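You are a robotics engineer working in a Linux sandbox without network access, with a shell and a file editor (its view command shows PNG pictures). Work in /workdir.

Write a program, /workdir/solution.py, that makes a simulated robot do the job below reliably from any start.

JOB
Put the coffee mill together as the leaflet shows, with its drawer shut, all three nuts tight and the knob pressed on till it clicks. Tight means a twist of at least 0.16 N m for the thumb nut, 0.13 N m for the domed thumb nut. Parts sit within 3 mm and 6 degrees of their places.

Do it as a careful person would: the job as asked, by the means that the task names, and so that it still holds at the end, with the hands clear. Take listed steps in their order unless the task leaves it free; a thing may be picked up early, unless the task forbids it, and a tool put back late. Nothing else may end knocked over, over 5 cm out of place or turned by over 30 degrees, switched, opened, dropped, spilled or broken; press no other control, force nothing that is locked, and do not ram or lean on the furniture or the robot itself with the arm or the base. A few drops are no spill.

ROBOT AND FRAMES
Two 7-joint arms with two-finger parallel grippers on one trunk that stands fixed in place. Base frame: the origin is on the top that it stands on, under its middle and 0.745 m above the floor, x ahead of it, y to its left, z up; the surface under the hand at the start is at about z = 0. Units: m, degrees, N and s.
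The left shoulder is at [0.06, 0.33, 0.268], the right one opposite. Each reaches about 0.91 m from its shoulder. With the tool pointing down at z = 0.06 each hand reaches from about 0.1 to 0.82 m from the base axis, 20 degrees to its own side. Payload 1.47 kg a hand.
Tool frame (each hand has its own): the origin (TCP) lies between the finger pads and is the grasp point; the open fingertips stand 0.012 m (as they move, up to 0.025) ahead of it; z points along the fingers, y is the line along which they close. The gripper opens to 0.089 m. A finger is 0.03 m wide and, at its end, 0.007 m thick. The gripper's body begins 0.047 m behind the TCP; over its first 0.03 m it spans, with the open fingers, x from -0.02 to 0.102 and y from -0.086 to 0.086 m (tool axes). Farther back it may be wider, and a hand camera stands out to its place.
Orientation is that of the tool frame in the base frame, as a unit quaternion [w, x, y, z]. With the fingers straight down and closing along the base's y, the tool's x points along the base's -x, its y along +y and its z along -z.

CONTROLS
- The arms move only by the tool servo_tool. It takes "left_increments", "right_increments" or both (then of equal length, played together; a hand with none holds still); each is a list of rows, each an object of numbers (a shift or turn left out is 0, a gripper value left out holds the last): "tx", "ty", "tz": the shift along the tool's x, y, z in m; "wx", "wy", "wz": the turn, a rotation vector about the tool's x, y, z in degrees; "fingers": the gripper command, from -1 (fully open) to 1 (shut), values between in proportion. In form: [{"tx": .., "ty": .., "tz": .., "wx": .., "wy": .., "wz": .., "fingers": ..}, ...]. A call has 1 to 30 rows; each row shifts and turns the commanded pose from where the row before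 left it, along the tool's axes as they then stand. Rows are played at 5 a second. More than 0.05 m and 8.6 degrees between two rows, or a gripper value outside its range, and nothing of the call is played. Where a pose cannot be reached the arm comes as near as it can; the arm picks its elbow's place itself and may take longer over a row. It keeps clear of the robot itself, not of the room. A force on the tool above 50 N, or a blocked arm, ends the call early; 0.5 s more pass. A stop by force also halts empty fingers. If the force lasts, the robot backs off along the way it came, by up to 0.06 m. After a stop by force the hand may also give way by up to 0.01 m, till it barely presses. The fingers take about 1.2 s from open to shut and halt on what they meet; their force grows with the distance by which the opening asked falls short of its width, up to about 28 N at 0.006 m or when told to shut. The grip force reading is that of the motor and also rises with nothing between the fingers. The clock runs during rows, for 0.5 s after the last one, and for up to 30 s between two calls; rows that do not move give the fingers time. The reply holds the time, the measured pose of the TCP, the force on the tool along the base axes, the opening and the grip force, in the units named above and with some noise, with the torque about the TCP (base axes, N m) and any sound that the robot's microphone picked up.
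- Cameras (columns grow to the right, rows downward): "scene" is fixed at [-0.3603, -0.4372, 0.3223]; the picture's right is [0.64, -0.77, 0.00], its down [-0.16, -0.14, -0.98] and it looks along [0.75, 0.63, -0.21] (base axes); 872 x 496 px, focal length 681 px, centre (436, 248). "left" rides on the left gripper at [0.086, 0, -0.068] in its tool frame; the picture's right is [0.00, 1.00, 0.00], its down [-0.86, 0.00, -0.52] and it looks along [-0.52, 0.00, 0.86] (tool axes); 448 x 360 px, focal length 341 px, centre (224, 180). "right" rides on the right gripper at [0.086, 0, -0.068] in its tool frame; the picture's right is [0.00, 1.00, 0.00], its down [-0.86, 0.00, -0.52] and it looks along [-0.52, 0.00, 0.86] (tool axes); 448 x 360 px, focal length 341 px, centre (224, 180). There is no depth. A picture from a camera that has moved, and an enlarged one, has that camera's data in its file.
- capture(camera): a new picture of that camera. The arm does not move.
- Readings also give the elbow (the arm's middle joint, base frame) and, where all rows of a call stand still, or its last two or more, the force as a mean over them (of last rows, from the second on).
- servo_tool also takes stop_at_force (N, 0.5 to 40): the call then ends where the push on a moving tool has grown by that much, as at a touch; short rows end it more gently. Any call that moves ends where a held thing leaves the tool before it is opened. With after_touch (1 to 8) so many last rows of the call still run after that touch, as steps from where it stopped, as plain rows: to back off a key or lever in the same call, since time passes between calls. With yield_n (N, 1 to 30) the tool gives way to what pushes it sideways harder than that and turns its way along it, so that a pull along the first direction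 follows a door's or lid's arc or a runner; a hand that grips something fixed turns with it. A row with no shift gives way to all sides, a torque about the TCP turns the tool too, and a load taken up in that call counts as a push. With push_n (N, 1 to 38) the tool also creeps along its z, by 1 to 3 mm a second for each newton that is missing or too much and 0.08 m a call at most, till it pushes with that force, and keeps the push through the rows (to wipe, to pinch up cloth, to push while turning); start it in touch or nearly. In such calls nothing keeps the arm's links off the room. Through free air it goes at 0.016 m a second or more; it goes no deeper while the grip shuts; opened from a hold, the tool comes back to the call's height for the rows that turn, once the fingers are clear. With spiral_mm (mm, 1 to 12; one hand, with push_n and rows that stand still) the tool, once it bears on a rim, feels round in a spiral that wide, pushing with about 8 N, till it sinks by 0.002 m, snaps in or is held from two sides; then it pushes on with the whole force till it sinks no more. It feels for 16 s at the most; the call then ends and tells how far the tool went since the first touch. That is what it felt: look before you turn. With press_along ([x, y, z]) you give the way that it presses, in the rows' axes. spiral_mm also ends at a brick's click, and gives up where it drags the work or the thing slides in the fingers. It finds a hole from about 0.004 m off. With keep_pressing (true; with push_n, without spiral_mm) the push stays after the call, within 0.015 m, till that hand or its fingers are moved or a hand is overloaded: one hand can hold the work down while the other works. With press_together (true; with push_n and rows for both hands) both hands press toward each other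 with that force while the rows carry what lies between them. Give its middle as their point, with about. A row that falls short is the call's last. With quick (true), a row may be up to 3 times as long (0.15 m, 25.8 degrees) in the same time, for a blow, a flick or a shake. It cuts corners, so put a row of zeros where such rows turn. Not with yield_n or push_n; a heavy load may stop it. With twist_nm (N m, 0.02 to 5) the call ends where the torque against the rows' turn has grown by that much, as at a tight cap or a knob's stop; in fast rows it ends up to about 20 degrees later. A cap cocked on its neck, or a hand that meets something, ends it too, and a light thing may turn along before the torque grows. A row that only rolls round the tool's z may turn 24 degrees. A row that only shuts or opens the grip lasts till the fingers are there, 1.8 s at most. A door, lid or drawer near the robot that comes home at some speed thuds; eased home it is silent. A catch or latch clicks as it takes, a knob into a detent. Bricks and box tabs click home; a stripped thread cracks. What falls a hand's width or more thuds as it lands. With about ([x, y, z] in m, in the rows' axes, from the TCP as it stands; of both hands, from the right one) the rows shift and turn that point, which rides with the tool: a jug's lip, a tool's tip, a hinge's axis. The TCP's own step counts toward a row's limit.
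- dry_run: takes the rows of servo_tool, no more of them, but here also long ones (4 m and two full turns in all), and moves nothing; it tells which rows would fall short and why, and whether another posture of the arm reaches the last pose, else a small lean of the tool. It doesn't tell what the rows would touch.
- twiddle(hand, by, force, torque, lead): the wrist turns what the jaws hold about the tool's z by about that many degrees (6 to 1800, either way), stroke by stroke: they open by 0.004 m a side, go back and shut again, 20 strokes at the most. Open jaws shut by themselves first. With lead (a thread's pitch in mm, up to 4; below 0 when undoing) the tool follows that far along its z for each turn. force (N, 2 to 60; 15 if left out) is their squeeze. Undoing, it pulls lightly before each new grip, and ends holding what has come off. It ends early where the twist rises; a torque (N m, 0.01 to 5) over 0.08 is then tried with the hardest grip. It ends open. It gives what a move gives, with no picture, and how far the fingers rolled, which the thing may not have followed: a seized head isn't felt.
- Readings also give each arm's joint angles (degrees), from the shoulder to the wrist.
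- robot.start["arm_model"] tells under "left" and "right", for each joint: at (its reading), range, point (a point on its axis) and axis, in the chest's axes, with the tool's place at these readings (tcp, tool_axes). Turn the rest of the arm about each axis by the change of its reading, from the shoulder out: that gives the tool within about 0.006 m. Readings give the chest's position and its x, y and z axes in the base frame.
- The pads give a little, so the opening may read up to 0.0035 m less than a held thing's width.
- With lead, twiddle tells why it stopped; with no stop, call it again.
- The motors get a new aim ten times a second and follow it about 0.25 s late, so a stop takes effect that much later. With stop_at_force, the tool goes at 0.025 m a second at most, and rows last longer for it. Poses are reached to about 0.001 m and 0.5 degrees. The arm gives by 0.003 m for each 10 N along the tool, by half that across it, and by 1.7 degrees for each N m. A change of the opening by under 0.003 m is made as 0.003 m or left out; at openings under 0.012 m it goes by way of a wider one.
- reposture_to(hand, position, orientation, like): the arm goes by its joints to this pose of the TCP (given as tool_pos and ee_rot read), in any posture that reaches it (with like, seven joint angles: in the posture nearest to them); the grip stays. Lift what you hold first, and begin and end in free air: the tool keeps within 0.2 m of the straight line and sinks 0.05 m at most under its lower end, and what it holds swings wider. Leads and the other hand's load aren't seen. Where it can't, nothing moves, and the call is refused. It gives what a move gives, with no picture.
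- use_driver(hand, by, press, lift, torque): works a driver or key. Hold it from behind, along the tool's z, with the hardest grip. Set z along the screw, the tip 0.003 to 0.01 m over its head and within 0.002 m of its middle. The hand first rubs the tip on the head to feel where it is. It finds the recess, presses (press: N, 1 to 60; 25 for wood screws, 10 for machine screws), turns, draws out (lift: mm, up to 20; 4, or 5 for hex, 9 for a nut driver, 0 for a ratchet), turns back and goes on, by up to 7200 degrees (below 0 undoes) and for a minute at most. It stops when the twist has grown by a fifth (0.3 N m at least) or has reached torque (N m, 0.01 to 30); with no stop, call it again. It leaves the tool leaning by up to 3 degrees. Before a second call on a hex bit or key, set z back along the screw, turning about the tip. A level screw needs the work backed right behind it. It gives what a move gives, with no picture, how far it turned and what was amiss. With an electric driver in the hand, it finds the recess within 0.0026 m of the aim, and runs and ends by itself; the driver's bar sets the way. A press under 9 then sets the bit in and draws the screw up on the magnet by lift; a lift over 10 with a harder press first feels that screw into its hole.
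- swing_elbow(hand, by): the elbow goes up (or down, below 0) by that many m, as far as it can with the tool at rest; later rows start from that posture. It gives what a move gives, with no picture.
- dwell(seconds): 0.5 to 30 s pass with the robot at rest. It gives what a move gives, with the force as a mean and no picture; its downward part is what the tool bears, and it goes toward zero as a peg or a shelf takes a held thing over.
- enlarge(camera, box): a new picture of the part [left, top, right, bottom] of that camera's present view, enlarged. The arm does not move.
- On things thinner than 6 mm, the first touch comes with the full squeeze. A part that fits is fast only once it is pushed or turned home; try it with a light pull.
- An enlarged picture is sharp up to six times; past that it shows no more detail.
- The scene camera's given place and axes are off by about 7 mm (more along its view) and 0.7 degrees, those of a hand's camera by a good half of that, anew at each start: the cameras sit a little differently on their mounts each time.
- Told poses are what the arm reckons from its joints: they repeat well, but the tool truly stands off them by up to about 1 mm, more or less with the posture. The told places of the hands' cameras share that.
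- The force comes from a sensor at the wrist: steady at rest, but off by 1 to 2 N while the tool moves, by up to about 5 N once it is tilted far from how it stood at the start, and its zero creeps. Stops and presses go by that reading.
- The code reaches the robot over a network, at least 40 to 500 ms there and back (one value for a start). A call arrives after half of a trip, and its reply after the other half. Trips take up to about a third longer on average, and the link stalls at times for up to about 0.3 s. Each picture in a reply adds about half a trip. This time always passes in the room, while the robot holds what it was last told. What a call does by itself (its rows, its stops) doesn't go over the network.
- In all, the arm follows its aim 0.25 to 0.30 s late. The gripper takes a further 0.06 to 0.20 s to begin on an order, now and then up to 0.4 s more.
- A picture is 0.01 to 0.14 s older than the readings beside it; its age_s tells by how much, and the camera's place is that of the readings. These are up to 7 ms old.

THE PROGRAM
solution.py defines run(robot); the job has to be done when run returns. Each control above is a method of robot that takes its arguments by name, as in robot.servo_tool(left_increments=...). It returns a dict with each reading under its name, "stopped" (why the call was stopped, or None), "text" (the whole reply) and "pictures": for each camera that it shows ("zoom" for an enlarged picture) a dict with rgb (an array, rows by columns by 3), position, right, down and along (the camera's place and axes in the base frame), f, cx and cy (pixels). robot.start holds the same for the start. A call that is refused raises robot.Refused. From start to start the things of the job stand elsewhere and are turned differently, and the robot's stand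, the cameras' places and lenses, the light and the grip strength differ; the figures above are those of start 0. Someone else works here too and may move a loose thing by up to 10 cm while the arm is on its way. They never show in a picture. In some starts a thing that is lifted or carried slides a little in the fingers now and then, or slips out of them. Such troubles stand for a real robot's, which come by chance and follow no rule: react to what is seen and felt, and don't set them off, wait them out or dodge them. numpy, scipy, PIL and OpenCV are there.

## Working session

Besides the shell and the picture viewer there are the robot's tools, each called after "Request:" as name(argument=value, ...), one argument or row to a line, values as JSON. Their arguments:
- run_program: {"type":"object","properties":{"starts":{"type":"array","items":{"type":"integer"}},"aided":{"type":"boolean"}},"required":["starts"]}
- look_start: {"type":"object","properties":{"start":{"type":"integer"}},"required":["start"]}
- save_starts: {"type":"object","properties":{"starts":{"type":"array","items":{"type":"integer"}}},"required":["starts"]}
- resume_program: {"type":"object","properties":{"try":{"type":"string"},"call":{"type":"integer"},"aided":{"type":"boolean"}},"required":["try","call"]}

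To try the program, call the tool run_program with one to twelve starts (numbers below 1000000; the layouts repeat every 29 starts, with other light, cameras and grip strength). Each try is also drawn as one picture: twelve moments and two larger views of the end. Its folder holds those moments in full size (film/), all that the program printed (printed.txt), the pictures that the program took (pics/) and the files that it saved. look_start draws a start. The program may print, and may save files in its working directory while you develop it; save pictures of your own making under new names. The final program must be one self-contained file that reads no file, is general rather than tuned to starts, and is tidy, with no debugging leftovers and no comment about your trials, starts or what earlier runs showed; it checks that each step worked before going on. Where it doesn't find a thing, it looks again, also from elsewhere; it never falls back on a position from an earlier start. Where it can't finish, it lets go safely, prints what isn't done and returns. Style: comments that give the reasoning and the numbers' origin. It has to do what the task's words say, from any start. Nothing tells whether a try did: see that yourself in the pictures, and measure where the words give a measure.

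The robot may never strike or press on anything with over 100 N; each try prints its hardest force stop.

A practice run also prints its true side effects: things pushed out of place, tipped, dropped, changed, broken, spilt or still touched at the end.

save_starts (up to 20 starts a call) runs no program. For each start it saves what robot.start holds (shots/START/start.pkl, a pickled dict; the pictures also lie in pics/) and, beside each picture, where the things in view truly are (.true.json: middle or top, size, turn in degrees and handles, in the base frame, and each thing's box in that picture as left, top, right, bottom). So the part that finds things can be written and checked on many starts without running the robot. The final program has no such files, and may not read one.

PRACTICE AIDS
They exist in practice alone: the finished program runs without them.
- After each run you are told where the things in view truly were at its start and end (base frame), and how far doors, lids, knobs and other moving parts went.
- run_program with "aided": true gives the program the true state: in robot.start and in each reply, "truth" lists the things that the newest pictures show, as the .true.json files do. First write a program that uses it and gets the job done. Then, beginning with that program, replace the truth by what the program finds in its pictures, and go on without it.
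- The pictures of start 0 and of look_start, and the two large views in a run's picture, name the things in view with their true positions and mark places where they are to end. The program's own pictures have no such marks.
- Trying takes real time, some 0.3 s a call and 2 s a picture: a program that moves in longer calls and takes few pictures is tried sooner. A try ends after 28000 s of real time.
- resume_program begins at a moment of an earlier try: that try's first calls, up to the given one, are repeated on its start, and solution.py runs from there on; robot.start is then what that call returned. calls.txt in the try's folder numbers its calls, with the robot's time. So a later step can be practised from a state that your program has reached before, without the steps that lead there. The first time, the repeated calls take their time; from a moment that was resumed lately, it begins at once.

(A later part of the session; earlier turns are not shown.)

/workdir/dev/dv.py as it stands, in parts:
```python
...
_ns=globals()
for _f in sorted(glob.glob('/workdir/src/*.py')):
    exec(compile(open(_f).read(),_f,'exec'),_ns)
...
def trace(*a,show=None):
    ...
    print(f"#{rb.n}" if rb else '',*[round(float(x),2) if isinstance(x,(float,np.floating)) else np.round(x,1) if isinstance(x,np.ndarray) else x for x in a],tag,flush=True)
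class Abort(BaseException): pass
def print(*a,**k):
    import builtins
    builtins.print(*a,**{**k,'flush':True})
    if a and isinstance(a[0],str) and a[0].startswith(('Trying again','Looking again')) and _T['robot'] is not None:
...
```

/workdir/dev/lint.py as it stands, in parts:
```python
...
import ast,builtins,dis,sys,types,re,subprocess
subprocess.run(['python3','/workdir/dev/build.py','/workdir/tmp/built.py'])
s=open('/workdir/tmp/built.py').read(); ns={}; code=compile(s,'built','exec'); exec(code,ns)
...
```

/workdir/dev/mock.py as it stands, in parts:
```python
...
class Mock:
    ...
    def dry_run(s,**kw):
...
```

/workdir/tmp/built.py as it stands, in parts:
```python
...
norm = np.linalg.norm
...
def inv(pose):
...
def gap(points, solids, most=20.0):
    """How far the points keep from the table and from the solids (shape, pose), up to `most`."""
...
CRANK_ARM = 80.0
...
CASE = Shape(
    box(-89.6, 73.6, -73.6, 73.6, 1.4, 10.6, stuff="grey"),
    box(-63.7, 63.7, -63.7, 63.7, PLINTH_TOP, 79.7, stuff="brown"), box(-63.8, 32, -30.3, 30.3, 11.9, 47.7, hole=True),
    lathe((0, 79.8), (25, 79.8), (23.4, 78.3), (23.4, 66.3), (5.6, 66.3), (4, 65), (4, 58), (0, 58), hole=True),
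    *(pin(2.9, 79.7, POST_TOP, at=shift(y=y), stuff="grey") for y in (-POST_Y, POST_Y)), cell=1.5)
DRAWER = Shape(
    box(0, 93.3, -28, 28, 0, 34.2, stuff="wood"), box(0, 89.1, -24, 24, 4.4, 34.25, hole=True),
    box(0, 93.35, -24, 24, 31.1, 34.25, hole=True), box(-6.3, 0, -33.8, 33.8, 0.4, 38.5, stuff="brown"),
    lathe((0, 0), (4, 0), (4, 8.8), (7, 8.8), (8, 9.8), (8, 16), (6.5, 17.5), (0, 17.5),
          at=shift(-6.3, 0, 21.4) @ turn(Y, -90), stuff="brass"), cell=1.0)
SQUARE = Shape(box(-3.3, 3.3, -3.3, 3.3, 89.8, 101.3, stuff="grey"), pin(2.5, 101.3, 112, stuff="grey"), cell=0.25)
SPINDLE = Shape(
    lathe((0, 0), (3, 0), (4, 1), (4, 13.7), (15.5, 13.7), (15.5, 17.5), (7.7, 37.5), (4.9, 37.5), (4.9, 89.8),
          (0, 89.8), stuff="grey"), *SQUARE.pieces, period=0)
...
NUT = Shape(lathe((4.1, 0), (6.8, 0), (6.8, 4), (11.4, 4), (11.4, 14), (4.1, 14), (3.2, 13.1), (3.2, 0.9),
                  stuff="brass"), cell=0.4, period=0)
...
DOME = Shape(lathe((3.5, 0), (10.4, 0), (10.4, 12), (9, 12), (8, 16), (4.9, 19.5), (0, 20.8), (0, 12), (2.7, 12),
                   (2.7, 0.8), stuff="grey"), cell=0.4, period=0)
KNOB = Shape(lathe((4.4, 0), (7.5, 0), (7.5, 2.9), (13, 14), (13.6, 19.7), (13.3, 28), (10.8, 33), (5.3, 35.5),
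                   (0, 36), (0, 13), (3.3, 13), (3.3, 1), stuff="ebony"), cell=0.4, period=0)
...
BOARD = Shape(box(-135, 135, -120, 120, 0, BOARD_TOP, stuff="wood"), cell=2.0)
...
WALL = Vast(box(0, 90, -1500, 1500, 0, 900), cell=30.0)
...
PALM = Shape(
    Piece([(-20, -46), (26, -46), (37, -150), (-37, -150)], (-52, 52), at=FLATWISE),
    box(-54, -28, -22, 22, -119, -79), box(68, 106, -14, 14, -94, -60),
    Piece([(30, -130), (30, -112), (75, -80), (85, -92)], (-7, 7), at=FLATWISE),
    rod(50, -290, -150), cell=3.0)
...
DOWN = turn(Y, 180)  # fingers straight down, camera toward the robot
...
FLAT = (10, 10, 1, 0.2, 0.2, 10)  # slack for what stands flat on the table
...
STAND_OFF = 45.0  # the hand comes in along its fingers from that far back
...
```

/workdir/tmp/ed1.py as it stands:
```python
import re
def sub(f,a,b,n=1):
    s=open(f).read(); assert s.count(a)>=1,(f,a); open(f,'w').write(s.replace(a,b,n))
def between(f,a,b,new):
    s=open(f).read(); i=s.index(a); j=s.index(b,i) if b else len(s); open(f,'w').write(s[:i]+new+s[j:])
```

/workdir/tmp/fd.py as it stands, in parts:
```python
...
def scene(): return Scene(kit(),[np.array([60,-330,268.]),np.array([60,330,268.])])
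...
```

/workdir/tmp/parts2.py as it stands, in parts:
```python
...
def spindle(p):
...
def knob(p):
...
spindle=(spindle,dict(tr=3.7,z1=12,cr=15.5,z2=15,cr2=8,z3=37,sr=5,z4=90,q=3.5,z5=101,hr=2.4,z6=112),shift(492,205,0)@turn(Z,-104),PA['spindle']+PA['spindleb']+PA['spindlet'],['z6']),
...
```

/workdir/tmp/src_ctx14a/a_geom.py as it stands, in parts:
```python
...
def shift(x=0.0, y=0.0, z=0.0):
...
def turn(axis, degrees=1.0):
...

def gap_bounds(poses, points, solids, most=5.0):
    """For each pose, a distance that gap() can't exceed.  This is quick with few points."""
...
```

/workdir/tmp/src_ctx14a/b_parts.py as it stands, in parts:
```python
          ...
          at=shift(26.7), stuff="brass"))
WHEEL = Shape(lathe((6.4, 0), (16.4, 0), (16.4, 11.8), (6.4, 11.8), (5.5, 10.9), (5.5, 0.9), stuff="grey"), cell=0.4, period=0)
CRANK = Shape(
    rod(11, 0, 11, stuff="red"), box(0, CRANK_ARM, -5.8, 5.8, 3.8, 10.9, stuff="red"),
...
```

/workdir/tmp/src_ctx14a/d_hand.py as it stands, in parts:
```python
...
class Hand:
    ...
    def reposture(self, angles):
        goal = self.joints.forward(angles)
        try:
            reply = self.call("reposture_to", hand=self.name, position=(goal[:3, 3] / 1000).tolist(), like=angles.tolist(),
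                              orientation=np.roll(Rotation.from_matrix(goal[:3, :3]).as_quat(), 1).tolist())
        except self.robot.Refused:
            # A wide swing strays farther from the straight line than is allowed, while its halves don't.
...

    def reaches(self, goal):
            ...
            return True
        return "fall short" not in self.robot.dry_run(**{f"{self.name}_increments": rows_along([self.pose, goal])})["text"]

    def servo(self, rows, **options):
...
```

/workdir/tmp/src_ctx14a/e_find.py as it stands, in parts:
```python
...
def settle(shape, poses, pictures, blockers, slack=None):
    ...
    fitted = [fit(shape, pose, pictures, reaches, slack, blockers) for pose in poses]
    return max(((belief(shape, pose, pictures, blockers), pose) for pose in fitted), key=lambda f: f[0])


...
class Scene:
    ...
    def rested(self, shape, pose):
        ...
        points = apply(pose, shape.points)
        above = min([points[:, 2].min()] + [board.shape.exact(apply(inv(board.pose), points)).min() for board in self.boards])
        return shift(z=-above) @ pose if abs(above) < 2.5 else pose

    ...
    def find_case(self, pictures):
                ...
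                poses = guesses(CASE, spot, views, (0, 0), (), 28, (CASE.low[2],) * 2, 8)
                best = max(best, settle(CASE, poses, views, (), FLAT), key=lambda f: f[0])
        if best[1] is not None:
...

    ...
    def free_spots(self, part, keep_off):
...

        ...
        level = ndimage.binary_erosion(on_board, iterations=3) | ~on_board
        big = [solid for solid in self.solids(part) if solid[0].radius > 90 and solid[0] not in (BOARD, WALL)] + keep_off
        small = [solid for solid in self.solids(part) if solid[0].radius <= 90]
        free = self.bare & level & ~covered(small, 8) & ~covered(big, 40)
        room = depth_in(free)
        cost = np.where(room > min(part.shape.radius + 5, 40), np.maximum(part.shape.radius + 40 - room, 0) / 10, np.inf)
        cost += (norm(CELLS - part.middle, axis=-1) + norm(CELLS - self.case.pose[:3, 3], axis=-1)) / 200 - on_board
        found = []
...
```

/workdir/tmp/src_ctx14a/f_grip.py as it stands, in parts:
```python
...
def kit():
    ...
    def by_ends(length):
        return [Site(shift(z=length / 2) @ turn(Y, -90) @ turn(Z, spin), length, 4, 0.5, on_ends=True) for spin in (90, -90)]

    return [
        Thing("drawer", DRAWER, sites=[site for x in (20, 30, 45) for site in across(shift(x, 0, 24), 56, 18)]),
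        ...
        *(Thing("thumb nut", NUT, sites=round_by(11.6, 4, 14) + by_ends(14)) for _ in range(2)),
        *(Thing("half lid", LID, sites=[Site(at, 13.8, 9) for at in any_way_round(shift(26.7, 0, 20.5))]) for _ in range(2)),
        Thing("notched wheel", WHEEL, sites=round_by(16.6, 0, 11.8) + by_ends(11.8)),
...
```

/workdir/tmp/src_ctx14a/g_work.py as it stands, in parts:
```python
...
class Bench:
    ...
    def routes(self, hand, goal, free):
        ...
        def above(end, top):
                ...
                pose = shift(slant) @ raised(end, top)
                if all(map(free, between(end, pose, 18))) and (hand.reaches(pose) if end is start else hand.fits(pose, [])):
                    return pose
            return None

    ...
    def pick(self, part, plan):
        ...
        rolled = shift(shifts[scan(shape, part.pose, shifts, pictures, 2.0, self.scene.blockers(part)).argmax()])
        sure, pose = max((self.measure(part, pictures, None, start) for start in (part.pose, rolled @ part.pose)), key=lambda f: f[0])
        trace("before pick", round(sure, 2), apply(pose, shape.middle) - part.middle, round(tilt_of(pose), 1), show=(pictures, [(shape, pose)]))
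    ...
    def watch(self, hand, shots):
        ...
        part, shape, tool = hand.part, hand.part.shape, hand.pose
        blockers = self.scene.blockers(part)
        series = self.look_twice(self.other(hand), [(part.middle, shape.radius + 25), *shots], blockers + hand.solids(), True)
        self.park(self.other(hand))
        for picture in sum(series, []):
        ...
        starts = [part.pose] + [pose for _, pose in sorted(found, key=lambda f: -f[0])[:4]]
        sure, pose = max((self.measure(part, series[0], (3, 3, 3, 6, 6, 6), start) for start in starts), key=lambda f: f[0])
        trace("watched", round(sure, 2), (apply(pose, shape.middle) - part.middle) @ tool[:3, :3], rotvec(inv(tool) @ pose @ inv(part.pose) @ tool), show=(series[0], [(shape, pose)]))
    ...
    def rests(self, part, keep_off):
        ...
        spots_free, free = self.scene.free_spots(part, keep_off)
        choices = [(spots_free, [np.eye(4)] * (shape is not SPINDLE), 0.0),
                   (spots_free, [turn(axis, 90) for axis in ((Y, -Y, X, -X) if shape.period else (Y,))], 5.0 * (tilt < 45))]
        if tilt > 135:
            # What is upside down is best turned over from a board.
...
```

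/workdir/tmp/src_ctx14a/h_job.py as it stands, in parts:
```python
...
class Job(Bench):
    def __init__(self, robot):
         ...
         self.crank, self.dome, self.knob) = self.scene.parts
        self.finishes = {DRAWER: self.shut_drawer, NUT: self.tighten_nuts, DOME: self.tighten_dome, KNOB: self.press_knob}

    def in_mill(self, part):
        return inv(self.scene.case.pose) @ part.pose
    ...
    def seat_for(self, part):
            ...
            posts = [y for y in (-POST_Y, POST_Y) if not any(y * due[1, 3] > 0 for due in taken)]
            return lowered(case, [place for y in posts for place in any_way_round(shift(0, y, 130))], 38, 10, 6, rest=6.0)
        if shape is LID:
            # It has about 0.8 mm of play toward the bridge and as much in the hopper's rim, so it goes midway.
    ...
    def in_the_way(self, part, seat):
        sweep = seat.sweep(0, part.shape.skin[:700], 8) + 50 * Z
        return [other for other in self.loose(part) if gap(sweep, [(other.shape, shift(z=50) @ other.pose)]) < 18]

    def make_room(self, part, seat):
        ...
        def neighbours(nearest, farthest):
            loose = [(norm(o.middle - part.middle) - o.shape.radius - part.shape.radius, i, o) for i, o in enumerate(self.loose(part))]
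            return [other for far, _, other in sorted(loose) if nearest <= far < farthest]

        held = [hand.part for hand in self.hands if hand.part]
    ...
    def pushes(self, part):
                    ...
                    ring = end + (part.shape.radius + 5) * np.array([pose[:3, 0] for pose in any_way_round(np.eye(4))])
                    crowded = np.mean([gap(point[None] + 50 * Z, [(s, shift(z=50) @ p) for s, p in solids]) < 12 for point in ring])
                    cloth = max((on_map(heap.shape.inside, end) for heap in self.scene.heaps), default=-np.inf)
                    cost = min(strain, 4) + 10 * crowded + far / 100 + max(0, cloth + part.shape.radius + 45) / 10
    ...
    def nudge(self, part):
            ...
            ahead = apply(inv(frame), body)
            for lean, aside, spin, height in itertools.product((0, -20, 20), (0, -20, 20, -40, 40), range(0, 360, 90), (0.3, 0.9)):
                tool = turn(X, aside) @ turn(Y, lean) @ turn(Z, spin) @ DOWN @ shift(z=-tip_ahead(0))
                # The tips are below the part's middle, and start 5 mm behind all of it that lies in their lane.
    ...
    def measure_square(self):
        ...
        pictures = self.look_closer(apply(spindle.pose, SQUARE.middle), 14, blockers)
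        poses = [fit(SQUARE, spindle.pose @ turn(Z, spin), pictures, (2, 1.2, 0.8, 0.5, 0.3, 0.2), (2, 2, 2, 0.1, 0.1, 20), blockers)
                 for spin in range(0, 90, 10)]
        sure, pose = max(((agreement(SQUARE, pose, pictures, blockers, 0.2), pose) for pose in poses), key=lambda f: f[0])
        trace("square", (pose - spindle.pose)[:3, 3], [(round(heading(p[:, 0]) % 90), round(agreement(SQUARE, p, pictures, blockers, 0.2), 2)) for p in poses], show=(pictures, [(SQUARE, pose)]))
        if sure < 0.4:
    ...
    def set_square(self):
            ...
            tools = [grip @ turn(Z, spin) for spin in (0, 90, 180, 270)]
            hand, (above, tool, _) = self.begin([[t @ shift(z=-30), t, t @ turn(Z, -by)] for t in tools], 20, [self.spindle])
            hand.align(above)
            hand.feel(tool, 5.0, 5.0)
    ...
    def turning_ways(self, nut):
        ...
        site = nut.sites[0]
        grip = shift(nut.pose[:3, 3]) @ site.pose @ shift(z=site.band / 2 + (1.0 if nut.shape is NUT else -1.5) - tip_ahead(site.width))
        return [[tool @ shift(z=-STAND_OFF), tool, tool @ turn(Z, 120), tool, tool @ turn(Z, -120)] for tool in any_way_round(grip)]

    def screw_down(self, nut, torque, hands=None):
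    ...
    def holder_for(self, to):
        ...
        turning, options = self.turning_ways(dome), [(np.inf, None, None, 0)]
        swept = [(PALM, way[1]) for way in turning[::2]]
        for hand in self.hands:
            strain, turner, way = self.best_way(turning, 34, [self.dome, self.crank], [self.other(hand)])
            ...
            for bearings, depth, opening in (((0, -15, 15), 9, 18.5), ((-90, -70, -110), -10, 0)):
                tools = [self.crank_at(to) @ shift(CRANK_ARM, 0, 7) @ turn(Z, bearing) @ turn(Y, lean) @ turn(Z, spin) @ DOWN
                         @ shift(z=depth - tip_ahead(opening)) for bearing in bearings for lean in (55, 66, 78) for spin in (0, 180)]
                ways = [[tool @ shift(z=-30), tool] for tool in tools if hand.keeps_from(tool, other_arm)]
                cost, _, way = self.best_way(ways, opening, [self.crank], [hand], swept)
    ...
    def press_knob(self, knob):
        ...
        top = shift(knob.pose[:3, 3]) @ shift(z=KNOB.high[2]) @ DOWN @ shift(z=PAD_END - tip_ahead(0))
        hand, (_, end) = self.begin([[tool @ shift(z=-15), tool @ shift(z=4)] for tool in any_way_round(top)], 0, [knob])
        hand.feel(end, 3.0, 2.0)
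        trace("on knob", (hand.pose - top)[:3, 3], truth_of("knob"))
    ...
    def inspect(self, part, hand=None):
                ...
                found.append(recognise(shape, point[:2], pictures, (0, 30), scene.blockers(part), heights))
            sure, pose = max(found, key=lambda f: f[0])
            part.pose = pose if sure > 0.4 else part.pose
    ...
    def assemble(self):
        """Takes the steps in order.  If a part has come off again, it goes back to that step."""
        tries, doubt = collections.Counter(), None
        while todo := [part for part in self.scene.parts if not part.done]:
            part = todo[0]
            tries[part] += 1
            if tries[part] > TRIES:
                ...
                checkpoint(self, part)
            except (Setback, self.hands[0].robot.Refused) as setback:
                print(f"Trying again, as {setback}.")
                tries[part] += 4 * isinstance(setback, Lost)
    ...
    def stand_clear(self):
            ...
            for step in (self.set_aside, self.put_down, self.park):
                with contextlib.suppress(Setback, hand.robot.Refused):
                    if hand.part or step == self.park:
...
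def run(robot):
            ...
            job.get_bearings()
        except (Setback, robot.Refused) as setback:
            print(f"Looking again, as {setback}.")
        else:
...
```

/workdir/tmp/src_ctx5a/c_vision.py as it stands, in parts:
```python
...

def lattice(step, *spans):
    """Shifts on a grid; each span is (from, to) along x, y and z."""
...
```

```bash
cd /workdir && cat > tmp/e14.py <<'EOF'
import sys; sys.path.insert(0,'/workdir/tmp')
from ed1 import sub
a,b,c,d,e,f,g,h=['/workdir/src/'+n+'.py' for n in 'a_geom b_parts c_vision d_hand e_find f_grip g_work h_job'.split()]
s=open(a).read()
open(a,'w').write('''"""Puts the coffee mill together in the leaflet's order.

The leaflet's steps are: drawer, burr spindle, burr ring, hopper, bridge bar, two thumb nuts, two half
lids, notched wheel, crank, domed nut and knob.

Every part has a model made of turned and extruded pieces.  The hands' cameras survey the table, and
each part is located by fitting its model's edges to pictures from several sides.  For each step, a
planner picks a hand and a grip that suit both where the part lies and where it is to go; if there is
none, the part is set down elsewhere and taken anew.  Seats are measured again with the part in hand,
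the last millimetres are gone by feel, and each step is checked by pictures, twist or click.  When a
check fails, the step is tried again from a fresh look.
"""
'''+s)
sub(a,'''def lattice(step''','''def likeliest(found):
    """Of several pairs of a belief and a pose, the one with the highest belief."""
    return max(found, key=lambda pair: pair[0])


def lattice(step''')
sub(b,'''(5.5, 10.9), (5.5, 0.9), stuff="grey"), cell=0.4, period=0)''','''(5.5, 10.9), (5.5, 0.9), stuff="grey"),
              cell=0.4, period=0)''')
sub(d,'''        goal = self.joints.forward(angles)
        try:
            reply = self.call("reposture_to", hand=self.name, position=(goal[:3, 3] / 1000).tolist(), like=angles.tolist(),
                              orientation=np.roll(Rotation.from_matrix(goal[:3, :3]).as_quat(), 1).tolist())
''','''        """Goes by the joints to that posture.  Tells whether the robot would."""
        goal = self.joints.forward(angles)
        position, orientation = goal[:3, 3] / 1000, np.roll(Rotation.from_matrix(goal[:3, :3]).as_quat(), 1)
        try:
            reply = self.call("reposture_to", hand=self.name, position=position.tolist(),
                              orientation=orientation.tolist(), like=angles.tolist())
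''')
sub(d,'''        return "fall short" not in self.robot.dry_run(**{f"{self.name}_increments": rows_along([self.pose, goal])})["text"]
''','''        reply = self.robot.dry_run(**{f"{self.name}_increments": rows_along([self.pose, goal])})
        return "fall short" not in reply["text"]
''')
sub(e,'''    return max(((belief(shape, pose, pictures, blockers), pose) for pose in fitted), key=lambda f: f[0])''','''    return likeliest((belief(shape, pose, pictures, blockers), pose) for pose in fitted)''')
sub(e,'''best = max(best, settle(CASE, poses, views, (), FLAT), key=lambda f: f[0])''','''best = likeliest([best, settle(CASE, poses, views, (), FLAT)])''')
sub(e,'''        above = min([points[:, 2].min()] + [board.shape.exact(apply(inv(board.pose), points)).min() for board in self.boards])
''','''        over_boards = [board.shape.exact(apply(inv(board.pose), points)).min() for board in self.boards]
        above = min([points[:, 2].min(), *over_boards])
''')
sub(e,'''        big = [solid for solid in self.solids(part) if solid[0].radius > 90 and solid[0] not in (BOARD, WALL)] + keep_off
        small = [solid for solid in self.solids(part) if solid[0].radius <= 90]
        free = self.bare & level & ~covered(small, 8) & ~covered(big, 40)
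        room = depth_in(free)
        cost = np.where(room > min(part.shape.radius + 5, 40), np.maximum(part.shape.radius + 40 - room, 0) / 10, np.inf)
''','''        big = [solid for solid in self.solids(part) if solid[0].radius > 90 and solid[0] not in (BOARD, WALL)]
        small = [solid for solid in self.solids(part) if solid[0].radius <= 90]
        free = self.bare & level & ~covered(small, 8) & ~covered(big + keep_off, 40)
        room, radius = depth_in(free), part.shape.radius
        cost = np.where(room > min(radius + 5, 40), np.maximum(radius + 40 - room, 0) / 10, np.inf)
''')
sub(f,'''        return [Site(shift(z=length / 2) @ turn(Y, -90) @ turn(Z, spin), length, 4, 0.5, on_ends=True) for spin in (90, -90)]

''','''        middle = shift(z=length / 2) @ turn(Y, -90)
        return [Site(middle @ turn(Z, spin), length, 4, 0.5, on_ends=True) for spin in (90, -90)]

    lid_knob = [Site(at, 13.8, 9) for at in any_way_round(shift(26.7, 0, 20.5))]
''')
sub(f,'''sites=[Site(at, 13.8, 9) for at in any_way_round(shift(26.7, 0, 20.5))]) for _''','''sites=lid_knob) for _''')
sub(g,'''                if all(map(free, between(end, pose, 18))) and (hand.reaches(pose) if end is start else hand.fits(pose, [])):
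                    return pose
''','''                if all(map(free, between(end, pose, 18))):
                    if hand.reaches(pose) if end is start else hand.fits(pose, []):
                        return pose
''')
sub(g,'''sure, pose = max((self.measure(part, pictures, None, start) for start in (part.pose, rolled @ part.pose)), key=lambda f: f[0])''','''sure, pose = likeliest(self.measure(part, pictures, None, start) for start in (part.pose, rolled @ part.pose))''')
sub(g,'''        blockers = self.scene.blockers(part)
        series = self.look_twice(self.other(hand), [(part.middle, shape.radius + 25), *shots], blockers + hand.solids(), True)
''','''        blockers, shots = self.scene.blockers(part), [(part.middle, shape.radius + 25), *shots]
        series = self.look_twice(self.other(hand), shots, blockers + hand.solids(), watching=True)
''')
sub(g,'''sure, pose = max((self.measure(part, series[0], (3, 3, 3, 6, 6, 6), start) for start in starts), key=lambda f: f[0])''','''sure, pose = likeliest(self.measure(part, series[0], (3, 3, 3, 6, 6, 6), start) for start in starts)''')
sub(g,'''        choices = [(spots_free, [np.eye(4)] * (shape is not SPINDLE), 0.0),
                   (spots_free, [turn(axis, 90) for axis in ((Y, -Y, X, -X) if shape.period else (Y,))], 5.0 * (tilt < 45))]
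''','''        standing = [np.eye(4)] * (shape is not SPINDLE)
        lying = [turn(axis, 90) for axis in ((Y, -Y, X, -X) if shape.period else (Y,))]
        choices = [(spots_free, standing, 0.0), (spots_free, lying, 5.0 * (tilt < 45))]
''')
sub(h,'''        self.finishes = {DRAWER: self.shut_drawer, NUT: self.tighten_nuts, DOME: self.tighten_dome, KNOB: self.press_knob}
''','''        self.finishes = {DRAWER: self.shut_drawer, NUT: self.tighten_nuts, DOME: self.tighten_dome,
                         KNOB: self.press_knob}
''')
sub(h,'''            return lowered(case, [place for y in posts for place in any_way_round(shift(0, y, 130))], 38, 10, 6, rest=6.0)
''','''            places = [place for y in posts for place in any_way_round(shift(0, y, 130))]
            return lowered(case, places, 38, 10, 6, rest=6.0)
''')
sub(h,'''            loose = [(norm(o.middle - part.middle) - o.shape.radius - part.shape.radius, i, o) for i, o in enumerate(self.loose(part))]
            return [other for far, _, other in sorted(loose) if nearest <= far < farthest]
''','''            room = {o: norm(o.middle - part.middle) - o.shape.radius - part.shape.radius for o in self.loose(part)}
            return [other for other in sorted(room, key=room.get) if nearest <= room[other] < farthest]
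''')
sub(h,'''                    crowded = np.mean([gap(point[None] + 50 * Z, [(s, shift(z=50) @ p) for s, p in solids]) < 12 for point in ring])
''','''                    crowded = np.mean([gap_aside(point[None], solids) < 12 for point in ring])
''')
sub(h,'''        sweep = seat.sweep(0, part.shape.skin[:700], 8) + 50 * Z
        return [other for other in self.loose(part) if gap(sweep, [(other.shape, shift(z=50) @ other.pose)]) < 18]
''','''        sweep = seat.sweep(0, part.shape.skin[:700], 8)
        return [other for other in self.loose(part) if gap_aside(sweep, [(other.shape, other.pose)]) < 18]
''')
sub(a,'''def gap_bounds(''','''def gap_aside(points, solids):
    """As gap(), but with the table left out, by lifting everything well above it."""
    return gap(points + 50 * Z, [(shape, shift(z=50) @ pose) for shape, pose in solids])


def gap_bounds(''')
sub(h,'''            for lean, aside, spin, height in itertools.product((0, -20, 20), (0, -20, 20, -40, 40), range(0, 360, 90), (0.3, 0.9)):
''','''            manners = itertools.product((0, -20, 20), (0, -20, 20, -40, 40), range(0, 360, 90), (0.3, 0.9))
            for lean, aside, spin, height in manners:
''')
sub(h,'''        poses = [fit(SQUARE, spindle.pose @ turn(Z, spin), pictures, (2, 1.2, 0.8, 0.5, 0.3, 0.2), (2, 2, 2, 0.1, 0.1, 20), blockers)
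                 for spin in range(0, 90, 10)]
        sure, pose = max(((agreement(SQUARE, pose, pictures, blockers, 0.2), pose) for pose in poses), key=lambda f: f[0])
''','''        reaches, slack = (2, 1.2, 0.8, 0.5, 0.3, 0.2), (2, 2, 2, 0.1, 0.1, 20)
        poses = [fit(SQUARE, spindle.pose @ turn(Z, by), pictures, reaches, slack, blockers) for by in range(0, 90, 10)]
        sure, pose = likeliest((agreement(SQUARE, pose, pictures, blockers, 0.2), pose) for pose in poses)
''')
sub(h,'''            hand, (above, tool, _) = self.begin([[t @ shift(z=-30), t, t @ turn(Z, -by)] for t in tools], 20, [self.spindle])
''','''            ways = [[tool @ shift(z=-30), tool, tool @ turn(Z, -by)] for tool in tools]
            hand, (above, tool, _) = self.begin(ways, 20, [self.spindle])
''')
sub(h,'''        grip = shift(nut.pose[:3, 3]) @ site.pose @ shift(z=site.band / 2 + (1.0 if nut.shape is NUT else -1.5) - tip_ahead(site.width))
        return [[tool @ shift(z=-STAND_OFF), tool, tool @ turn(Z, 120), tool, tool @ turn(Z, -120)] for tool in any_way_round(grip)]
''','''        depth = site.band / 2 + (1.0 if nut.shape is NUT else -1.5)
        grip = shift(nut.pose[:3, 3]) @ site.pose @ shift(z=depth - tip_ahead(site.width))
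        return [[tool @ shift(z=-STAND_OFF), tool, tool @ turn(Z, 120), tool, tool @ turn(Z, -120)]
                for tool in any_way_round(grip)]
''')
sub(h,'''                tools = [self.crank_at(to) @ shift(CRANK_ARM, 0, 7) @ turn(Z, bearing) @ turn(Y, lean) @ turn(Z, spin) @ DOWN
                         @ shift(z=depth - tip_ahead(opening)) for bearing in bearings for lean in (55, 66, 78) for spin in (0, 180)]
''','''                tools = [end @ turn(Z, bearing) @ turn(Y, lean) @ turn(Z, spin) @ DOWN @ shift(z=depth - tip_ahead(opening))
                         for bearing, lean, spin in itertools.product(bearings, (55, 66, 78), (0, 180))]
''')
sub(h,'''                tools = [end @ turn(Z, bearing) @ turn(Y, lean) @ turn(Z, spin) @ DOWN @ shift(z=depth - tip_ahead(opening))
''','''                tips = DOWN @ shift(z=depth - tip_ahead(opening))
                tools = [end @ turn(Z, bearing) @ turn(Y, lean) @ turn(Z, spin) @ tips
''')
sub(h,'''        swept = [(PALM, way[1]) for way in turning[::2]]
''','''        swept, end = [(PALM, way[1]) for way in turning[::2]], self.crank_at(to) @ shift(CRANK_ARM, 0, 7)
''')
sub(h,'''        hand, (_, end) = self.begin([[tool @ shift(z=-15), tool @ shift(z=4)] for tool in any_way_round(top)], 0, [knob])
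''','''        ways = [[tool @ shift(z=-15), tool @ shift(z=4)] for tool in any_way_round(top)]
        hand, (_, end) = self.begin(ways, 0, [knob])
''')
sub(h,'''sure, pose = max(found, key=lambda f: f[0])''','''sure, pose = likeliest(found)''')
EOF
python3 tmp/e14.py && python3 dev/lint.py x; grep -n "key=lambda f" src/*.py | grep -v trace; cat src/c_vision.py
```

```text
2702 lines
src/e_find.py:85:    found.sort(key=lambda f: -f[0])
src/e_find.py:127:    return sorted(found, key=lambda f: -f[0])
src/g_work.py:398:        starts = [part.pose] + [pose for _, pose in sorted(found, key=lambda f: -f[0])[:4]]
# ---------------------------------------------------------------------------------------------
# Pictures, and fitting a shape's edges to them.
# ---------------------------------------------------------------------------------------------
# Log colour (brightness, red less green, green less blue) as measured against the table's wood,
# which takes out the light and the camera's cast: the mean, then the spread.  Glare draws every
# colour toward grey, hence the paler entries; shade deepens the case's brown.
COLOURS = (("wood", (-0.2, 0.0, 0.0), (0.5, 0.04, 0.06)),
           ("grey", (-0.2, -0.19, -0.27), (0.8, 0.06, 0.08)), ("grey", (-0.4, -0.08, -0.15), (0.4, 0.04, 0.05)),
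           ("brown", (-0.55, 0.19, 0.0), (0.45, 0.06, 0.1)), ("brown", (-0.15, 0.05, -0.15), (0.3, 0.06, 0.05)),
           ("brown", (-1.45, 0.33, 0.3), (0.3, 0.08, 0.1)),
           ("brass", (-0.3, 0.04, 0.48), (0.5, 0.08, 0.16)),
           ("copper", (-0.6, 0.34, 0.22), (0.4, 0.08, 0.08)),
           ("red", (-0.5, 0.58, -0.17), (0.5, 0.18, 0.09)),
           ("ebony", (-1.2, 0.07, -0.08), (0.25, 0.08, 0.08)))
STUFFS = list(dict.fromkeys(name for name, _, _ in COLOURS))


def log_colour(rgb):
    r, g, b = cv2.split(np.log(cv2.GaussianBlur(rgb.astype(np.float32), (0, 0), 1.0) + 10))
    return np.dstack([(r + g + b) / 3, r - g, g - b])


def wood_colour(pictures):
    """Most of what the survey shows is wood, apart from the fingers in the lowest third."""
    return np.median(np.concatenate([log_colour(p.rgb)[:220:4, ::4].reshape(-1, 3) for p in pictures]), axis=0)


def told_pose(told):
    pose = shift(np.array(told["position"]) * 1000.0)
    pose[:3, :3] = Rotation.from_matrix(np.column_stack([told["right"], told["down"], told["along"]])).as_matrix()
    return pose


class Picture:
    FAINT = 0.02  # the least step in log colour per pixel that counts as an edge, above the grain

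    def __init__(self, told, tool, mount, blockers=(), wood=None):
        self.rgb, self.f, self.wood = told["rgb"], float(told["f"]), wood
        self.centre = np.array([told["cx"], told["cy"]], float) - 0.5
        self.size = np.array(self.rgb.shape[1::-1])
        self.told, self.tool, self.blockers = told_pose(told), tool, list(blockers)
        self.set_mount(mount)
        self.fields = {}

    def set_mount(self, mount):
        """`mount` is where the camera truly sits, in the frame of its told place."""
        self.pose = self.told @ mount
        self.eye = self.pose[:3, 3]

    def project(self, points):
        p = (np.asarray(points, float) - self.eye) @ self.pose[:3, :3]
        return p[..., :2] * (self.f / np.maximum(p[..., 2:], 1.0)) + self.centre

    def scale(self, point):
        """Pixels per mm at that point."""
        return self.f / max((point - self.eye) @ self.pose[:3, 2], 1.0)

    def hidden(self, points, blockers=()):
        hidden = np.zeros(len(points), bool)
        for shape, pose in (*self.blockers, *blockers):
            back, index = inv(pose), np.flatnonzero(~hidden)
            hidden[index] = shape.hides(apply(back, points[index]), apply(back, self.eye))
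        return hidden

    def shows(self, points, blockers=()):
        pixels = self.project(points)
        seen = ((pixels > 2) & (pixels < self.size - 3)).all(1)
        seen[seen] = ~self.hidden(points[seen], blockers)
        return seen

    def edge_field(self):
        """Squared colour gradient as two channels with the angle doubled, so that its sign drops out.

        Logarithms make it independent of the light; hue steps count extra because shadows have none.
        """
        if "edge" not in self.fields:
            r, g, b = cv2.split(np.log(self.rgb.astype(np.float32) + 14))
            total = 0
            for channel, blur in (((r + g + b) / 3, 0.8), (1.6 * (r - g), 1.2), (1.2 * (g - b), 1.2)):
                smooth = cv2.GaussianBlur(channel, (0, 0), blur)
                du, dv = (cv2.Scharr(smooth, -1, *order, scale=1 / 32) for order in ((1, 0), (0, 1)))
                total = total + np.dstack([du * du - dv * dv, 2 * du * dv])
            self.fields["edge"] = total
        return self.fields["edge"]

    def stuff_at(self, points):
        """For each point, how likely its pixel shows each of the STUFFS."""
        if "stuff" not in self.fields:
            colour = log_colour(self.rgb) - self.wood
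            # Each picture has its own exposure, so brightness is taken against the wood in it.
            wooden = np.abs(colour[..., 1:]).max(-1) < 0.07
            colour[..., 0] -= np.median(colour[wooden, 0]) if wooden.mean() > 0.05 else 0
            odds = np.zeros(colour.shape[:2] + (len(STUFFS),), np.float32)
            for name, mean, spread in COLOURS:
                off = (colour - np.float32(mean)) / np.float32(spread)
                odds[..., STUFFS.index(name)] += np.exp(-0.5 * (off * off).sum(-1))
            self.fields["stuff"] = np.uint8(255 * odds / (odds.sum(-1, keepdims=True) + 0.003))
        u, v = np.clip(np.rint(self.project(points)), 0, self.size - 1).astype(int).T
        return self.fields["stuff"][v, u] / 255

    def edge_maps(self, spread):
        """For eight directions, how clear an edge lies within `spread` pixels, less the clutter round it."""
        if spread not in self.fields:
            field, maps = self.edge_field(), []
            disc = cv2.getStructuringElement(cv2.MORPH_ELLIPSE, (2 * spread - 1,) * 2)
            for t in np.arange(8) * np.pi / 4:
                along = np.maximum(field @ np.float32([np.cos(t), np.sin(t)]), 0)
                clear = along / (np.hypot(*cv2.split(field)) + self.FAINT ** 2)
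                near = cv2.GaussianBlur(cv2.dilate(clear ** 2, disc), (0, 0), 0.5 * spread)
                maps.append(100 * (near - 0.7 * cv2.blur(near, (10 * spread + 1,) * 2)))
            self.fields[spread] = np.int8(maps)
        return self.fields[spread]


def sample(image, pixels):
    pixels = np.asarray(pixels, np.float32)
    flat = np.clip(pixels.reshape(-1, pixels.shape[-2], 2), -9, 9999)
    values = cv2.remap(image, flat, None, cv2.INTER_LINEAR)
    return values.reshape(pixels.shape[:-1] + image.shape[2:])


def outline(shape, pose, picture, most, blockers=()):
    """A shape's edge points that the picture shows: in space, as pixels, and the edges' normals."""
    index = shape.edges(apply(inv(pose), picture.eye), most)
    points = apply(pose, shape.points[index])
    seen = picture.shows(points + 0.5 * shape.outward[index] @ pose[:3, :3].T, blockers)
    points, along = points[seen], shape.along[index[seen]] @ pose[:3, :3].T
    pixels = picture.project(points)
    return points, pixels, unit(picture.project(points + 0.1 * along) - pixels)[:, ::-1] * [1, -1]


def match(shape, pose, picture, reach, most=400, blockers=()):
    """Looks across each of the shape's edges for an edge in the picture, up to `reach` mm away.

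    Gives the points, the direction in space in which each was sought, how far off the picture's
    edge lies (mm) and how clear it is (0 to 1).
    """
    points, pixels, normal = outline(shape, pose, picture, most, blockers)
    if len(points) < 5:
        return np.zeros((0, 3)), np.zeros((0, 3)), np.zeros(0), np.zeros(0)
    scale = picture.f / ((points - picture.eye) @ picture.pose[:3, 2])
    span = max(reach * np.median(scale), 2.5)
    steps = np.arange(-np.ceil(span) - 1, np.ceil(span) + 1.1, 0.5)
    line = pixels[:, None] + steps[:, None] * normal[:, None]
    side = normal[:, None, ::-1] * [1.5, -1.5]
    field = sum(sample(picture.edge_field(), line + k * side) for k in (-1, 0, 1)) / 3
    u, v = normal.T[:, :, None]
    strength = np.sqrt(np.maximum(field[..., 0] * (u * u - v * v) + field[..., 1] * 2 * u * v, 0))
    before, here, after = strength[:, :-2], strength[:, 1:-1], strength[:, 2:]
    clear = here ** 2 / (here ** 2 + picture.FAINT ** 2) * ((here >= before) & (here > after))
    merit = clear * here ** 0.3 * np.exp(-(steps[1:-1] / span) ** 2)
    best = np.arange(len(points)), merit.argmax(1)
    bend = np.minimum(before[best] - 2 * here[best] + after[best], -1e-9)
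    offset = steps[1:-1][best[1]] + 0.25 * np.clip((before[best] - after[best]) / bend, -2, 2)
    axes = picture.pose[:3, :3]
    slant = ((pixels - picture.centre) * normal).sum(1) / picture.f
    return points, normal @ axes[:, :2].T - np.outer(slant, axes[:, 2]), offset / scale, clear[best]


def solve(rows, offsets, weights, prior, pull, tolerance):
    """Least squares in which offsets well beyond `tolerance` lose their say."""
    step = np.zeros(rows.shape[1])
    for k in (2.0, 1.4, 1.0, 1.0):
        w = weights / (1 + ((offsets - rows @ step) / (k * tolerance)) ** 2) ** 2
        step = np.linalg.solve(rows.T @ (rows * w[:, None]) + prior, rows.T @ (w * offsets) + pull)
    return step


def motion_rows(points, directions, about):
    """How far each point moves along its direction per mm of shift and per degree of turn."""
    return np.hstack([directions, np.radians(np.cross(points - about, directions))])


def fit(shape, pose, pictures, reaches=(3, 2, 1.2, 0.8, 0.6), slack=None, blockers=(), axes=np.eye(3)):
    """Moves the shape till its edges lie on the pictures' edges.

    `slack` says how far (mm and degrees, in `axes`) it may be expected to lie from the given pose.
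    """
    first = pose
    scaled = np.kron(np.eye(2), axes) / np.array(slack or (10, 10, 10, 20, 20, 20), float)
    prior = scaled @ scaled.T
    for reach in reaches:
        middle = apply(pose, shape.middle)
        found = [match(shape, pose, p, reach, 300, blockers) for p in pictures]
        points, directions, offsets, clear = map(np.concatenate, zip(*found))
        if len(points) < 10:
            break
        back = np.r_[apply(first, shape.middle) - middle, rotvec(first @ inv(pose))]
        # Neighbouring points err alike, so each counts as a measurement good to twice the reach.
        step = solve(motion_rows(points, directions, middle), offsets, clear / (2 * reach) ** 2,
                     prior, prior @ back, 0.4 * reach)
        pose = shift(step[:3]) @ spun(pose, middle, step[3:])
    return pose


def agreement(shape, pose, pictures, blockers=(), within=0.4):
    """The share of the shape's edges that the pictures bear out."""
    marks = []
    for picture in pictures:
        _, _, offsets, clear = match(shape, pose, picture, 1.5 * within, 300, blockers)
        limit = max(within, 1.0 / picture.scale(apply(pose, shape.middle)))
        marks.append(clear * np.exp(-0.5 * (offsets / limit) ** 2))
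    marks = np.concatenate(marks)
    return float(marks.sum() / max(len(marks), 30))


def scan(shape, pose, shifts, pictures, within, blockers=(), most=60):
    """For each shift of the pose, how well the pictures have edges within so many mm of the shape's."""
    total, count = np.zeros(len(shifts)), np.zeros(len(shifts))
    for picture in pictures:
        index = shape.edges(apply(inv(pose), picture.eye), most)
        points = apply(pose, shape.points[index])
        free = ~picture.hidden(points, blockers)
        points, along = points[free], shape.along[index[free]] @ pose[:3, :3].T
        du, dv = (picture.project(points + 0.1 * along) - picture.project(points)).T
        layer = np.rint(np.arctan2(du, -dv) / (np.pi / 8)).astype(np.int32) % 8
        axes, (width, height) = picture.pose[:3, :3], picture.size
        x, y, z = np.float32((points - picture.eye) @ axes).T[:, None] + np.float32(shifts @ axes).T[:, :, None]
        scale = np.float32(picture.f) / np.maximum(z, 1)
        u, v = (np.int32(w * scale + np.float32(c + 0.5)) for w, c in zip((x, y), picture.centre))
        inside = (u > 1) & (u < width - 2) & (v > 1) & (v < height - 2)
        depth = max(norm(apply(pose, shape.middle) - picture.eye), 1.0)
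        maps = picture.edge_maps(max(1, int(round(within * picture.f / depth))))
        total += (maps.take((layer * height + v) * width + u, mode="clip") * inside).sum(1)
        count += inside.sum(1)
    # The half view added below keeps a pose from winning by a few points at a picture's border.
    return total / 100 / (count + most / 2)


def rough_mount(tips):
    """Where a hand's camera sits to a millimetre or two, from pictures of its fingers (pose, picture)."""
    mount = np.eye(4)
    for step, span in ((1.5, 15), (0.7, 3)):
        shifts = lattice(step, *[(-span, span)] * 3)
        merit = 0
        for pose, picture in tips:
            picture.set_mount(mount)
            merit += scan(TIP, pose, -shifts @ picture.pose[:3, :3].T, [picture], 0.7 * step)
        mount = mount @ shift(shifts[merit.argmax()])
    return mount


def calibrate(mount, case, of_case, tips):
    """Refines the mount: views of the case from all round pin down its axes, the fingers its place."""
    # The case stands flat on the table; the mount is off by some 4 mm and 0.4 degrees.
    prior = np.diag(1 / np.array([10, 10, 0.05, 0.05, 0.05, 5, 6, 6, 6, 0.5, 0.5, 0.5]) ** 2)
    first = case = shift(*case[:2, 3]) @ turn(Z, heading(case[:, 0]))
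    for reach in (6, 4, 3, 2, 1.5, 1.2, 1, 0.8):
        rows, offsets, weights = [], [], []
        middle = apply(case, CASE.middle)
        for shape, pose, picture in [(CASE, case, p) for p in of_case] + [(TIP, *tip) for tip in tips]:
            picture.set_mount(mount)
            axes = picture.pose[:3, :3]
            points, directions, offset, clear = match(shape, pose, picture, min(reach, 6 if shape is CASE else 1), 500)
            rows.append(np.hstack([motion_rows(points, directions, middle) * (shape is CASE),
                                   -motion_rows((points - picture.eye) @ axes, directions @ axes, 0)]))
            offsets.append(offset)
            weights.append(clear / (2 * reach) ** 2)
        back = np.r_[apply(first, CASE.middle) - middle, rotvec(first @ inv(case)), -mount[:3, 3], -rotvec(mount)]
        step = solve(*map(np.concatenate, (rows, offsets, weights)), prior, prior @ back, 0.4 * reach)
        case = shift(step[:3]) @ spun(case, middle, step[3:6])
        mount = mount @ shift(step[6:9]) @ turn(step[9:])
    for picture in of_case:
        picture.set_mount(mount)
    return case, mount


def colour_match(shape, pose, pictures, blockers=()):
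    """The share of the shape's faces that the pictures show in the right colour.  Wood proves nothing."""
    index = np.flatnonzero(shape.stuff != "wood")[:400]
    normals = shape.facing[index] @ pose[:3, :3].T
    points = apply(pose, shape.skin[index]) + shape.cell * normals
    stuff = np.array([STUFFS.index(name) for name in shape.stuff[index]])
    right = total = 0.0
    for picture in pictures:
        weight = np.maximum((unit(picture.eye - points) * normals).sum(1), 0)
        weight *= picture.shows(points, [(shape, pose), *blockers])
        odds = picture.stuff_at(points)
        odds[:, STUFFS.index("ebony")] += odds[:, STUFFS.index("brown")]  # in a warm light it looks like the case
        right += weight @ odds[np.arange(len(points)), stuff]
        total += weight.sum()
    return right / max(total, 1.0)
```

```bash
cd /workdir && cat > tmp/e14b.py <<'EOF'
import sys; sys.path.insert(0,'/workdir/tmp')
from ed1 import sub
a,b,c,d,e,f,g,h=['/workdir/src/'+n+'.py' for n in 'a_geom b_parts c_vision d_hand e_find f_grip g_work h_job'.split()]
sub(h,'''        """Takes the steps in order.  If a part has come off again, it goes back to that step."""''','''        """Takes the steps in order.  If a part has come off again, it goes back to that step.

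        Any error counts as a setback, be it a refused call or a fit with nothing to go by, since a hand
        may be holding a part and a fresh look may well mend it.
        """''')
sub(h,'''            except (Setback, self.hands[0].robot.Refused) as setback:
''','''            except Exception as setback:
                trace(fault(setback))
''')
sub(h,'''contextlib.suppress(Setback, hand.robot.Refused)''','''contextlib.suppress(Exception)''')
sub(h,'''        except (Setback, robot.Refused) as setback:
''','''        except Exception as setback:
            trace(fault(setback))
''')
s=open('/workdir/dev/dv.py').read()
s=s.replace('class Abort(BaseException): pass','''class Abort(BaseException): pass
def fault(e):
    import traceback
    return '' if isinstance(e,Setback) else 'FAULT '+traceback.format_exc()''')
open('/workdir/dev/dv.py','w').write(s)
EOF
python3 tmp/e14b.py && python3 dev/lint.py x; cat dev/mockall.sh; cat dev/mock.py | head -120
```

```text
2706 lines
#!/bin/bash
cd /workdir
R=${@:-$(ls -d runs/02[5-9]_start*/state_found.pkl | cut -d/ -f2)}
echo $R | tr ' ' '\n' | xargs -P2 -I{} sh -c 'timeout 500 python3 dev/mock.py {} > tmp/mk/{}.txt 2>&1'
for r in $R; do cut -c1-700 tmp/mk/$r.txt; done
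"""kinematic mock: runs the job on a found state without the simulator. usage: mock.py RUN [state]"""
import os; os.environ['OMP_NUM_THREADS']=os.environ['OPENBLAS_NUM_THREADS']='1'
import sys; sys.path.insert(0,'/workdir/dev')
import dv
from dv import *
class Refused(Exception): pass
class Mock:
    Refused=Refused
    def __init__(s): s.start={}; s.n=0; s.worst={}
    def attach(s,b):
        s.b=b; s.q={h.name:h.read('joint angles') for h in b.hands}; s.T={h.name:h.reckoned for h in b.hands}; s.w={h.name:h.opening for h in b.hands}; s.H={h.name:h for h in b.hands}; s.stop=0
        for h in b.hands: h.error=np.zeros(3),np.zeros(3)
    def reply(s,stopped=None,text=''):
        r={'stopped':stopped,'text':text}; s.n+=1
        for k,T in s.T.items(): r.update({k+'_tool_pos':T[:3,3]/1000,k+'_ee_rot':np.roll(Rotation.from_matrix(T[:3,:3]).as_quat(),1),k+'_joint angles':s.q[k],k+'_gripper_width':s.w[k]/1000,k+'_wrist_force':np.zeros(3)})
        return r
    def watch(s,k,q):
        h=s.H[k]; bones=h.joints.bones(q)[:-4]; sc=s.b.scene
        g=gap(bones,[x for x in sc.solids(h.part) if x[0] not in(FOOT,ARM_BASE)],90)
        o=s.b.other(h); d=KDTree(o.joints.bones(s.q[o.name])).query(h.joints.bones(q))[0].min()
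        for key,v in(('room',g),('arms',d)):
            if v<s.worst.get(key,(1e9,))[0]: s.worst[key]=(round(v),k,s.step)+((q.round().tolist(),[f.name for f in __import__('traceback').extract_stack()[-9:-3]]) if v<65 else ())
    def play(s,k,rows,dry=False):
        T,q=s.T[k],s.q[k]
        for i,r in enumerate(rows):
            N=T@shift(*[1000*r.get(a,0) for a in('tx','ty','tz')])@turn([r.get(a,0) for a in('wx','wy','wz')])
            for P in (between(T,N,30)[1:] if apart(T,N)>(1e-6,1e-6) else []):
                q2=s.H[k].joints.solve(P,q)
                if q2 is None:
                    if not dry: print('   SHORT',k,P[:3,3],q,[f.name for f in __import__('traceback').extract_stack()[-8:-4]]); s.T[k],s.q[k]=T,q
                    return False
                q=q2
            T=N
            if not dry:
                if 'fingers' in r: s.w[k]=max(FULL_OPEN*(1-r['fingers'])/2,s.stop if r['fingers']>.9 else 0)
                if i%3==0: s.watch(k,q)
        if not dry: s.T[k],s.q[k]=T,q
        return True
    def servo_tool(s,push_n=None,**kw):
        k='left' if 'left_increments' in kw else 'right'
        return s.reply(None if s.play(k,kw[k+'_increments']) else 'short','heard: snap' if push_n else '')
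    def dry_run(s,**kw):
        k='left' if 'left_increments' in kw else 'right'
        return {'text':'ok' if s.play(k,kw[k+'_increments'],True) else 'fall short'}
    def reposture_to(s,hand,position,orientation,like):
        a,c=s.q[hand],np.array(like)
        for t in np.linspace(0,1,8): s.watch(hand,a+t*(c-a))
        s.q[hand]=c; s.T[hand]=s.H[hand].joints.forward(c); return s.reply()
    def twiddle(s,hand,by,lead,torque):
        s.play(hand,[{'tz':by/360000*lead}]); return s.reply('torque asked' if torque>SNUG and s.b.nut_low(s.T[hand]) else None)
class Pic:
    def __init__(s,T): s.eye=(T@CAMERA)[:3,3]; s.blockers=[]
Hand.look=lambda h,*a:Pic(h.pose)
dv.fit=lambda shape,pose,*a,**k:pose
dv.agreement=lambda *a,**k:.8
dv.levelled=lambda shape,pose,*a:pose
Bench.see_in_hand=lambda b,h,near,**k:(.8,near)
dv.scan=lambda shape,pose,shifts,*a,**k:-norm(shifts,axis=1)-1000*(apart(pose,R.b.scene.parts[[p.shape for p in R.b.scene.parts].index(shape)].pose)[1]>99)
if os.environ.get('DOUBT'):
    Bench.has_slid=lambda b,h:True
    _lt=Bench.look_twice
    def lt(b,hand,shots,blockers,watching=False):
        r=_lt(b,hand,shots,blockers,watching)
        if watching:
            p=b.other(hand).part; P=apply(p.pose,p.shape.skin[:60])
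            vis=[round(1-np.any([s.hides(apply(inv(at),P),apply(inv(at),q.eye)) for s,at in blockers],axis=0).mean(),1) for q in r[0]]
            R.vis=getattr(R,'vis',[])+[f"{p.name.split()[-1]} {vis[0]}/{vis[1]} {angle(r[0][0].eye-p.middle,r[0][1].eye-p.middle):.0f}"]
        return r
    Bench.look_twice=lt
_pick=Bench.pick
def pick(b,part,plan):
    R.stop=plan.width
    try: _pick(b,part,plan)
    finally: R.stop=0
Bench.pick=pick
def lower(b,h,seat,i):
    for st in(*seat.way[-3 if h.part.shape is DRAWER else -2:],None): h.move(seat.pose(i,st)@inv(h.hold))
Bench.lower=lower; Job.slide_in=lower
def look_again(b,t):
    b.look_closer(t.middle,t.shape.radius+22); ti=tilt_of(t.pose); a=t.pose[:3,2]
    t.pose=spun(t.pose,t.middle,swing(a,Z if ti<45 else -Z if ti>120 else a*[1,1,0]))
    for _ in range(5): t.pose=shift(z=-2)@t.pose; T=b.scene.rested(t.shape,t.pose); t.pose,stop=T,T is not t.pose; 
    P=apply(t.pose,t.shape.points); on=any(bd.shape is BOARD and bd.shape.exact(apply(inv(bd.pose),[[*t.middle[:2],5]]))[0]<0 for bd in b.scene.boards)
    t.pose=shift(z=on*BOARD_TOP-P[:,2].min())@t.pose
Bench.look_again=look_again
def look_for(b,t,p): t.pose=KEEP[t]
Bench.look_for=look_for
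_lose=Thing.lose; KEEP={}
def lose(t): KEEP[t]=t.pose; _lose(t)
Thing.lose=lose
def square(b):
    b.look_closer(apply(b.spindle.pose,SQUARE.middle),14); b.sq=getattr(b,'sq',0)+1; return 30 if b.sq==1 else 0
Job.measure_square=square
def crank(b):
    b.look_closer(b.crank_at(0)[:3,3],92,[])
    if getattr(b,'pointing',0): b.crank.pose=b.crank_at(CRANK_HEADING+(8 if b.pointing==1 else 0)); b.pointing+=1
    if b.knob.due is not None: b.knob.pose=b.crank.pose@shift(CRANK_ARM,0,11)
    return heading(b.in_mill(b.crank)[:,0])
Job.measure_crank=crank
_pc=Job.point_crank
def pc(b): b.pointing=1; _pc(b); b.pointing=0
Job.point_crank=pc
Job.nut_low=lambda b,T:any(n.due is not None and norm((n.pose-T)[:2,3])<5 and T[2,3]<(b.scene.case.pose@n.due)[2,3]+n.sites[0].pose[2,3]-n.sites[0].band/2+tip_ahead(n.sites[0].width)+1.5 for n in(*b.nuts,b.dome))
out=[]
def trace(*a,show=None):
    if a[0] in('plan','setting down','making room','nudge','to seat','holding'): out.append(' '.join(str(round(x,1) if isinstance(x,float) else np.round(x) if isinstance(x,np.ndarray) else x) for x in (a[:8] if a[0]=='plan' and a[1]=='drawer' else a[:6] if a[0]=='plan' else a)))
def checkpoint(b,part):
    R.step=part.name
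    if part.done:
        t=time.process_time(); line=' | '.join(out); out.clear()
        if len(sys.argv)>3 or 'down' in line or 'room' in line or 'nudge' in line or 'Trying' in line or t-R.t>18 or part.name=='drawer' or any(float(x)>6 for x in re.findall(r'(?:left|right|holding) (\d+\.\d)',line)): print('  ',f'[{t-R.t:.0f}s]',line)
        R.t=t
_tr=Bench.travel
def travel(b,hand,goal):
    try: return _tr(b,hand,goal)
    except Setback:
        if os.environ.get('WHY'):
            pts,sol=hand.points(),b.round_about(hand); nm=lambda s:[k for k,v in vars(dv).items() if v is s][:1] or 'heap'
            def worst(T): return min((round(float(gap(apply(T,pts)+500*Z,[(s,shift(z=500)@p)])),1),str(nm(s))) for s,p in sol),round(apply(T,pts)[:,2].min(),1)
            print('NOWAY',hand.name,hand.part and hand.part.name,hand.pose[:3,3],round(angle(hand.pose[:3,2],-Z)),worst(hand.pose),'->',goal[:3,3],round(angle(goal[:3,2],-Z)),worst(goal),hand.read('joint angles'),[f.name for f in __import__('traceback').extract_stack()[-5:-1]])
```

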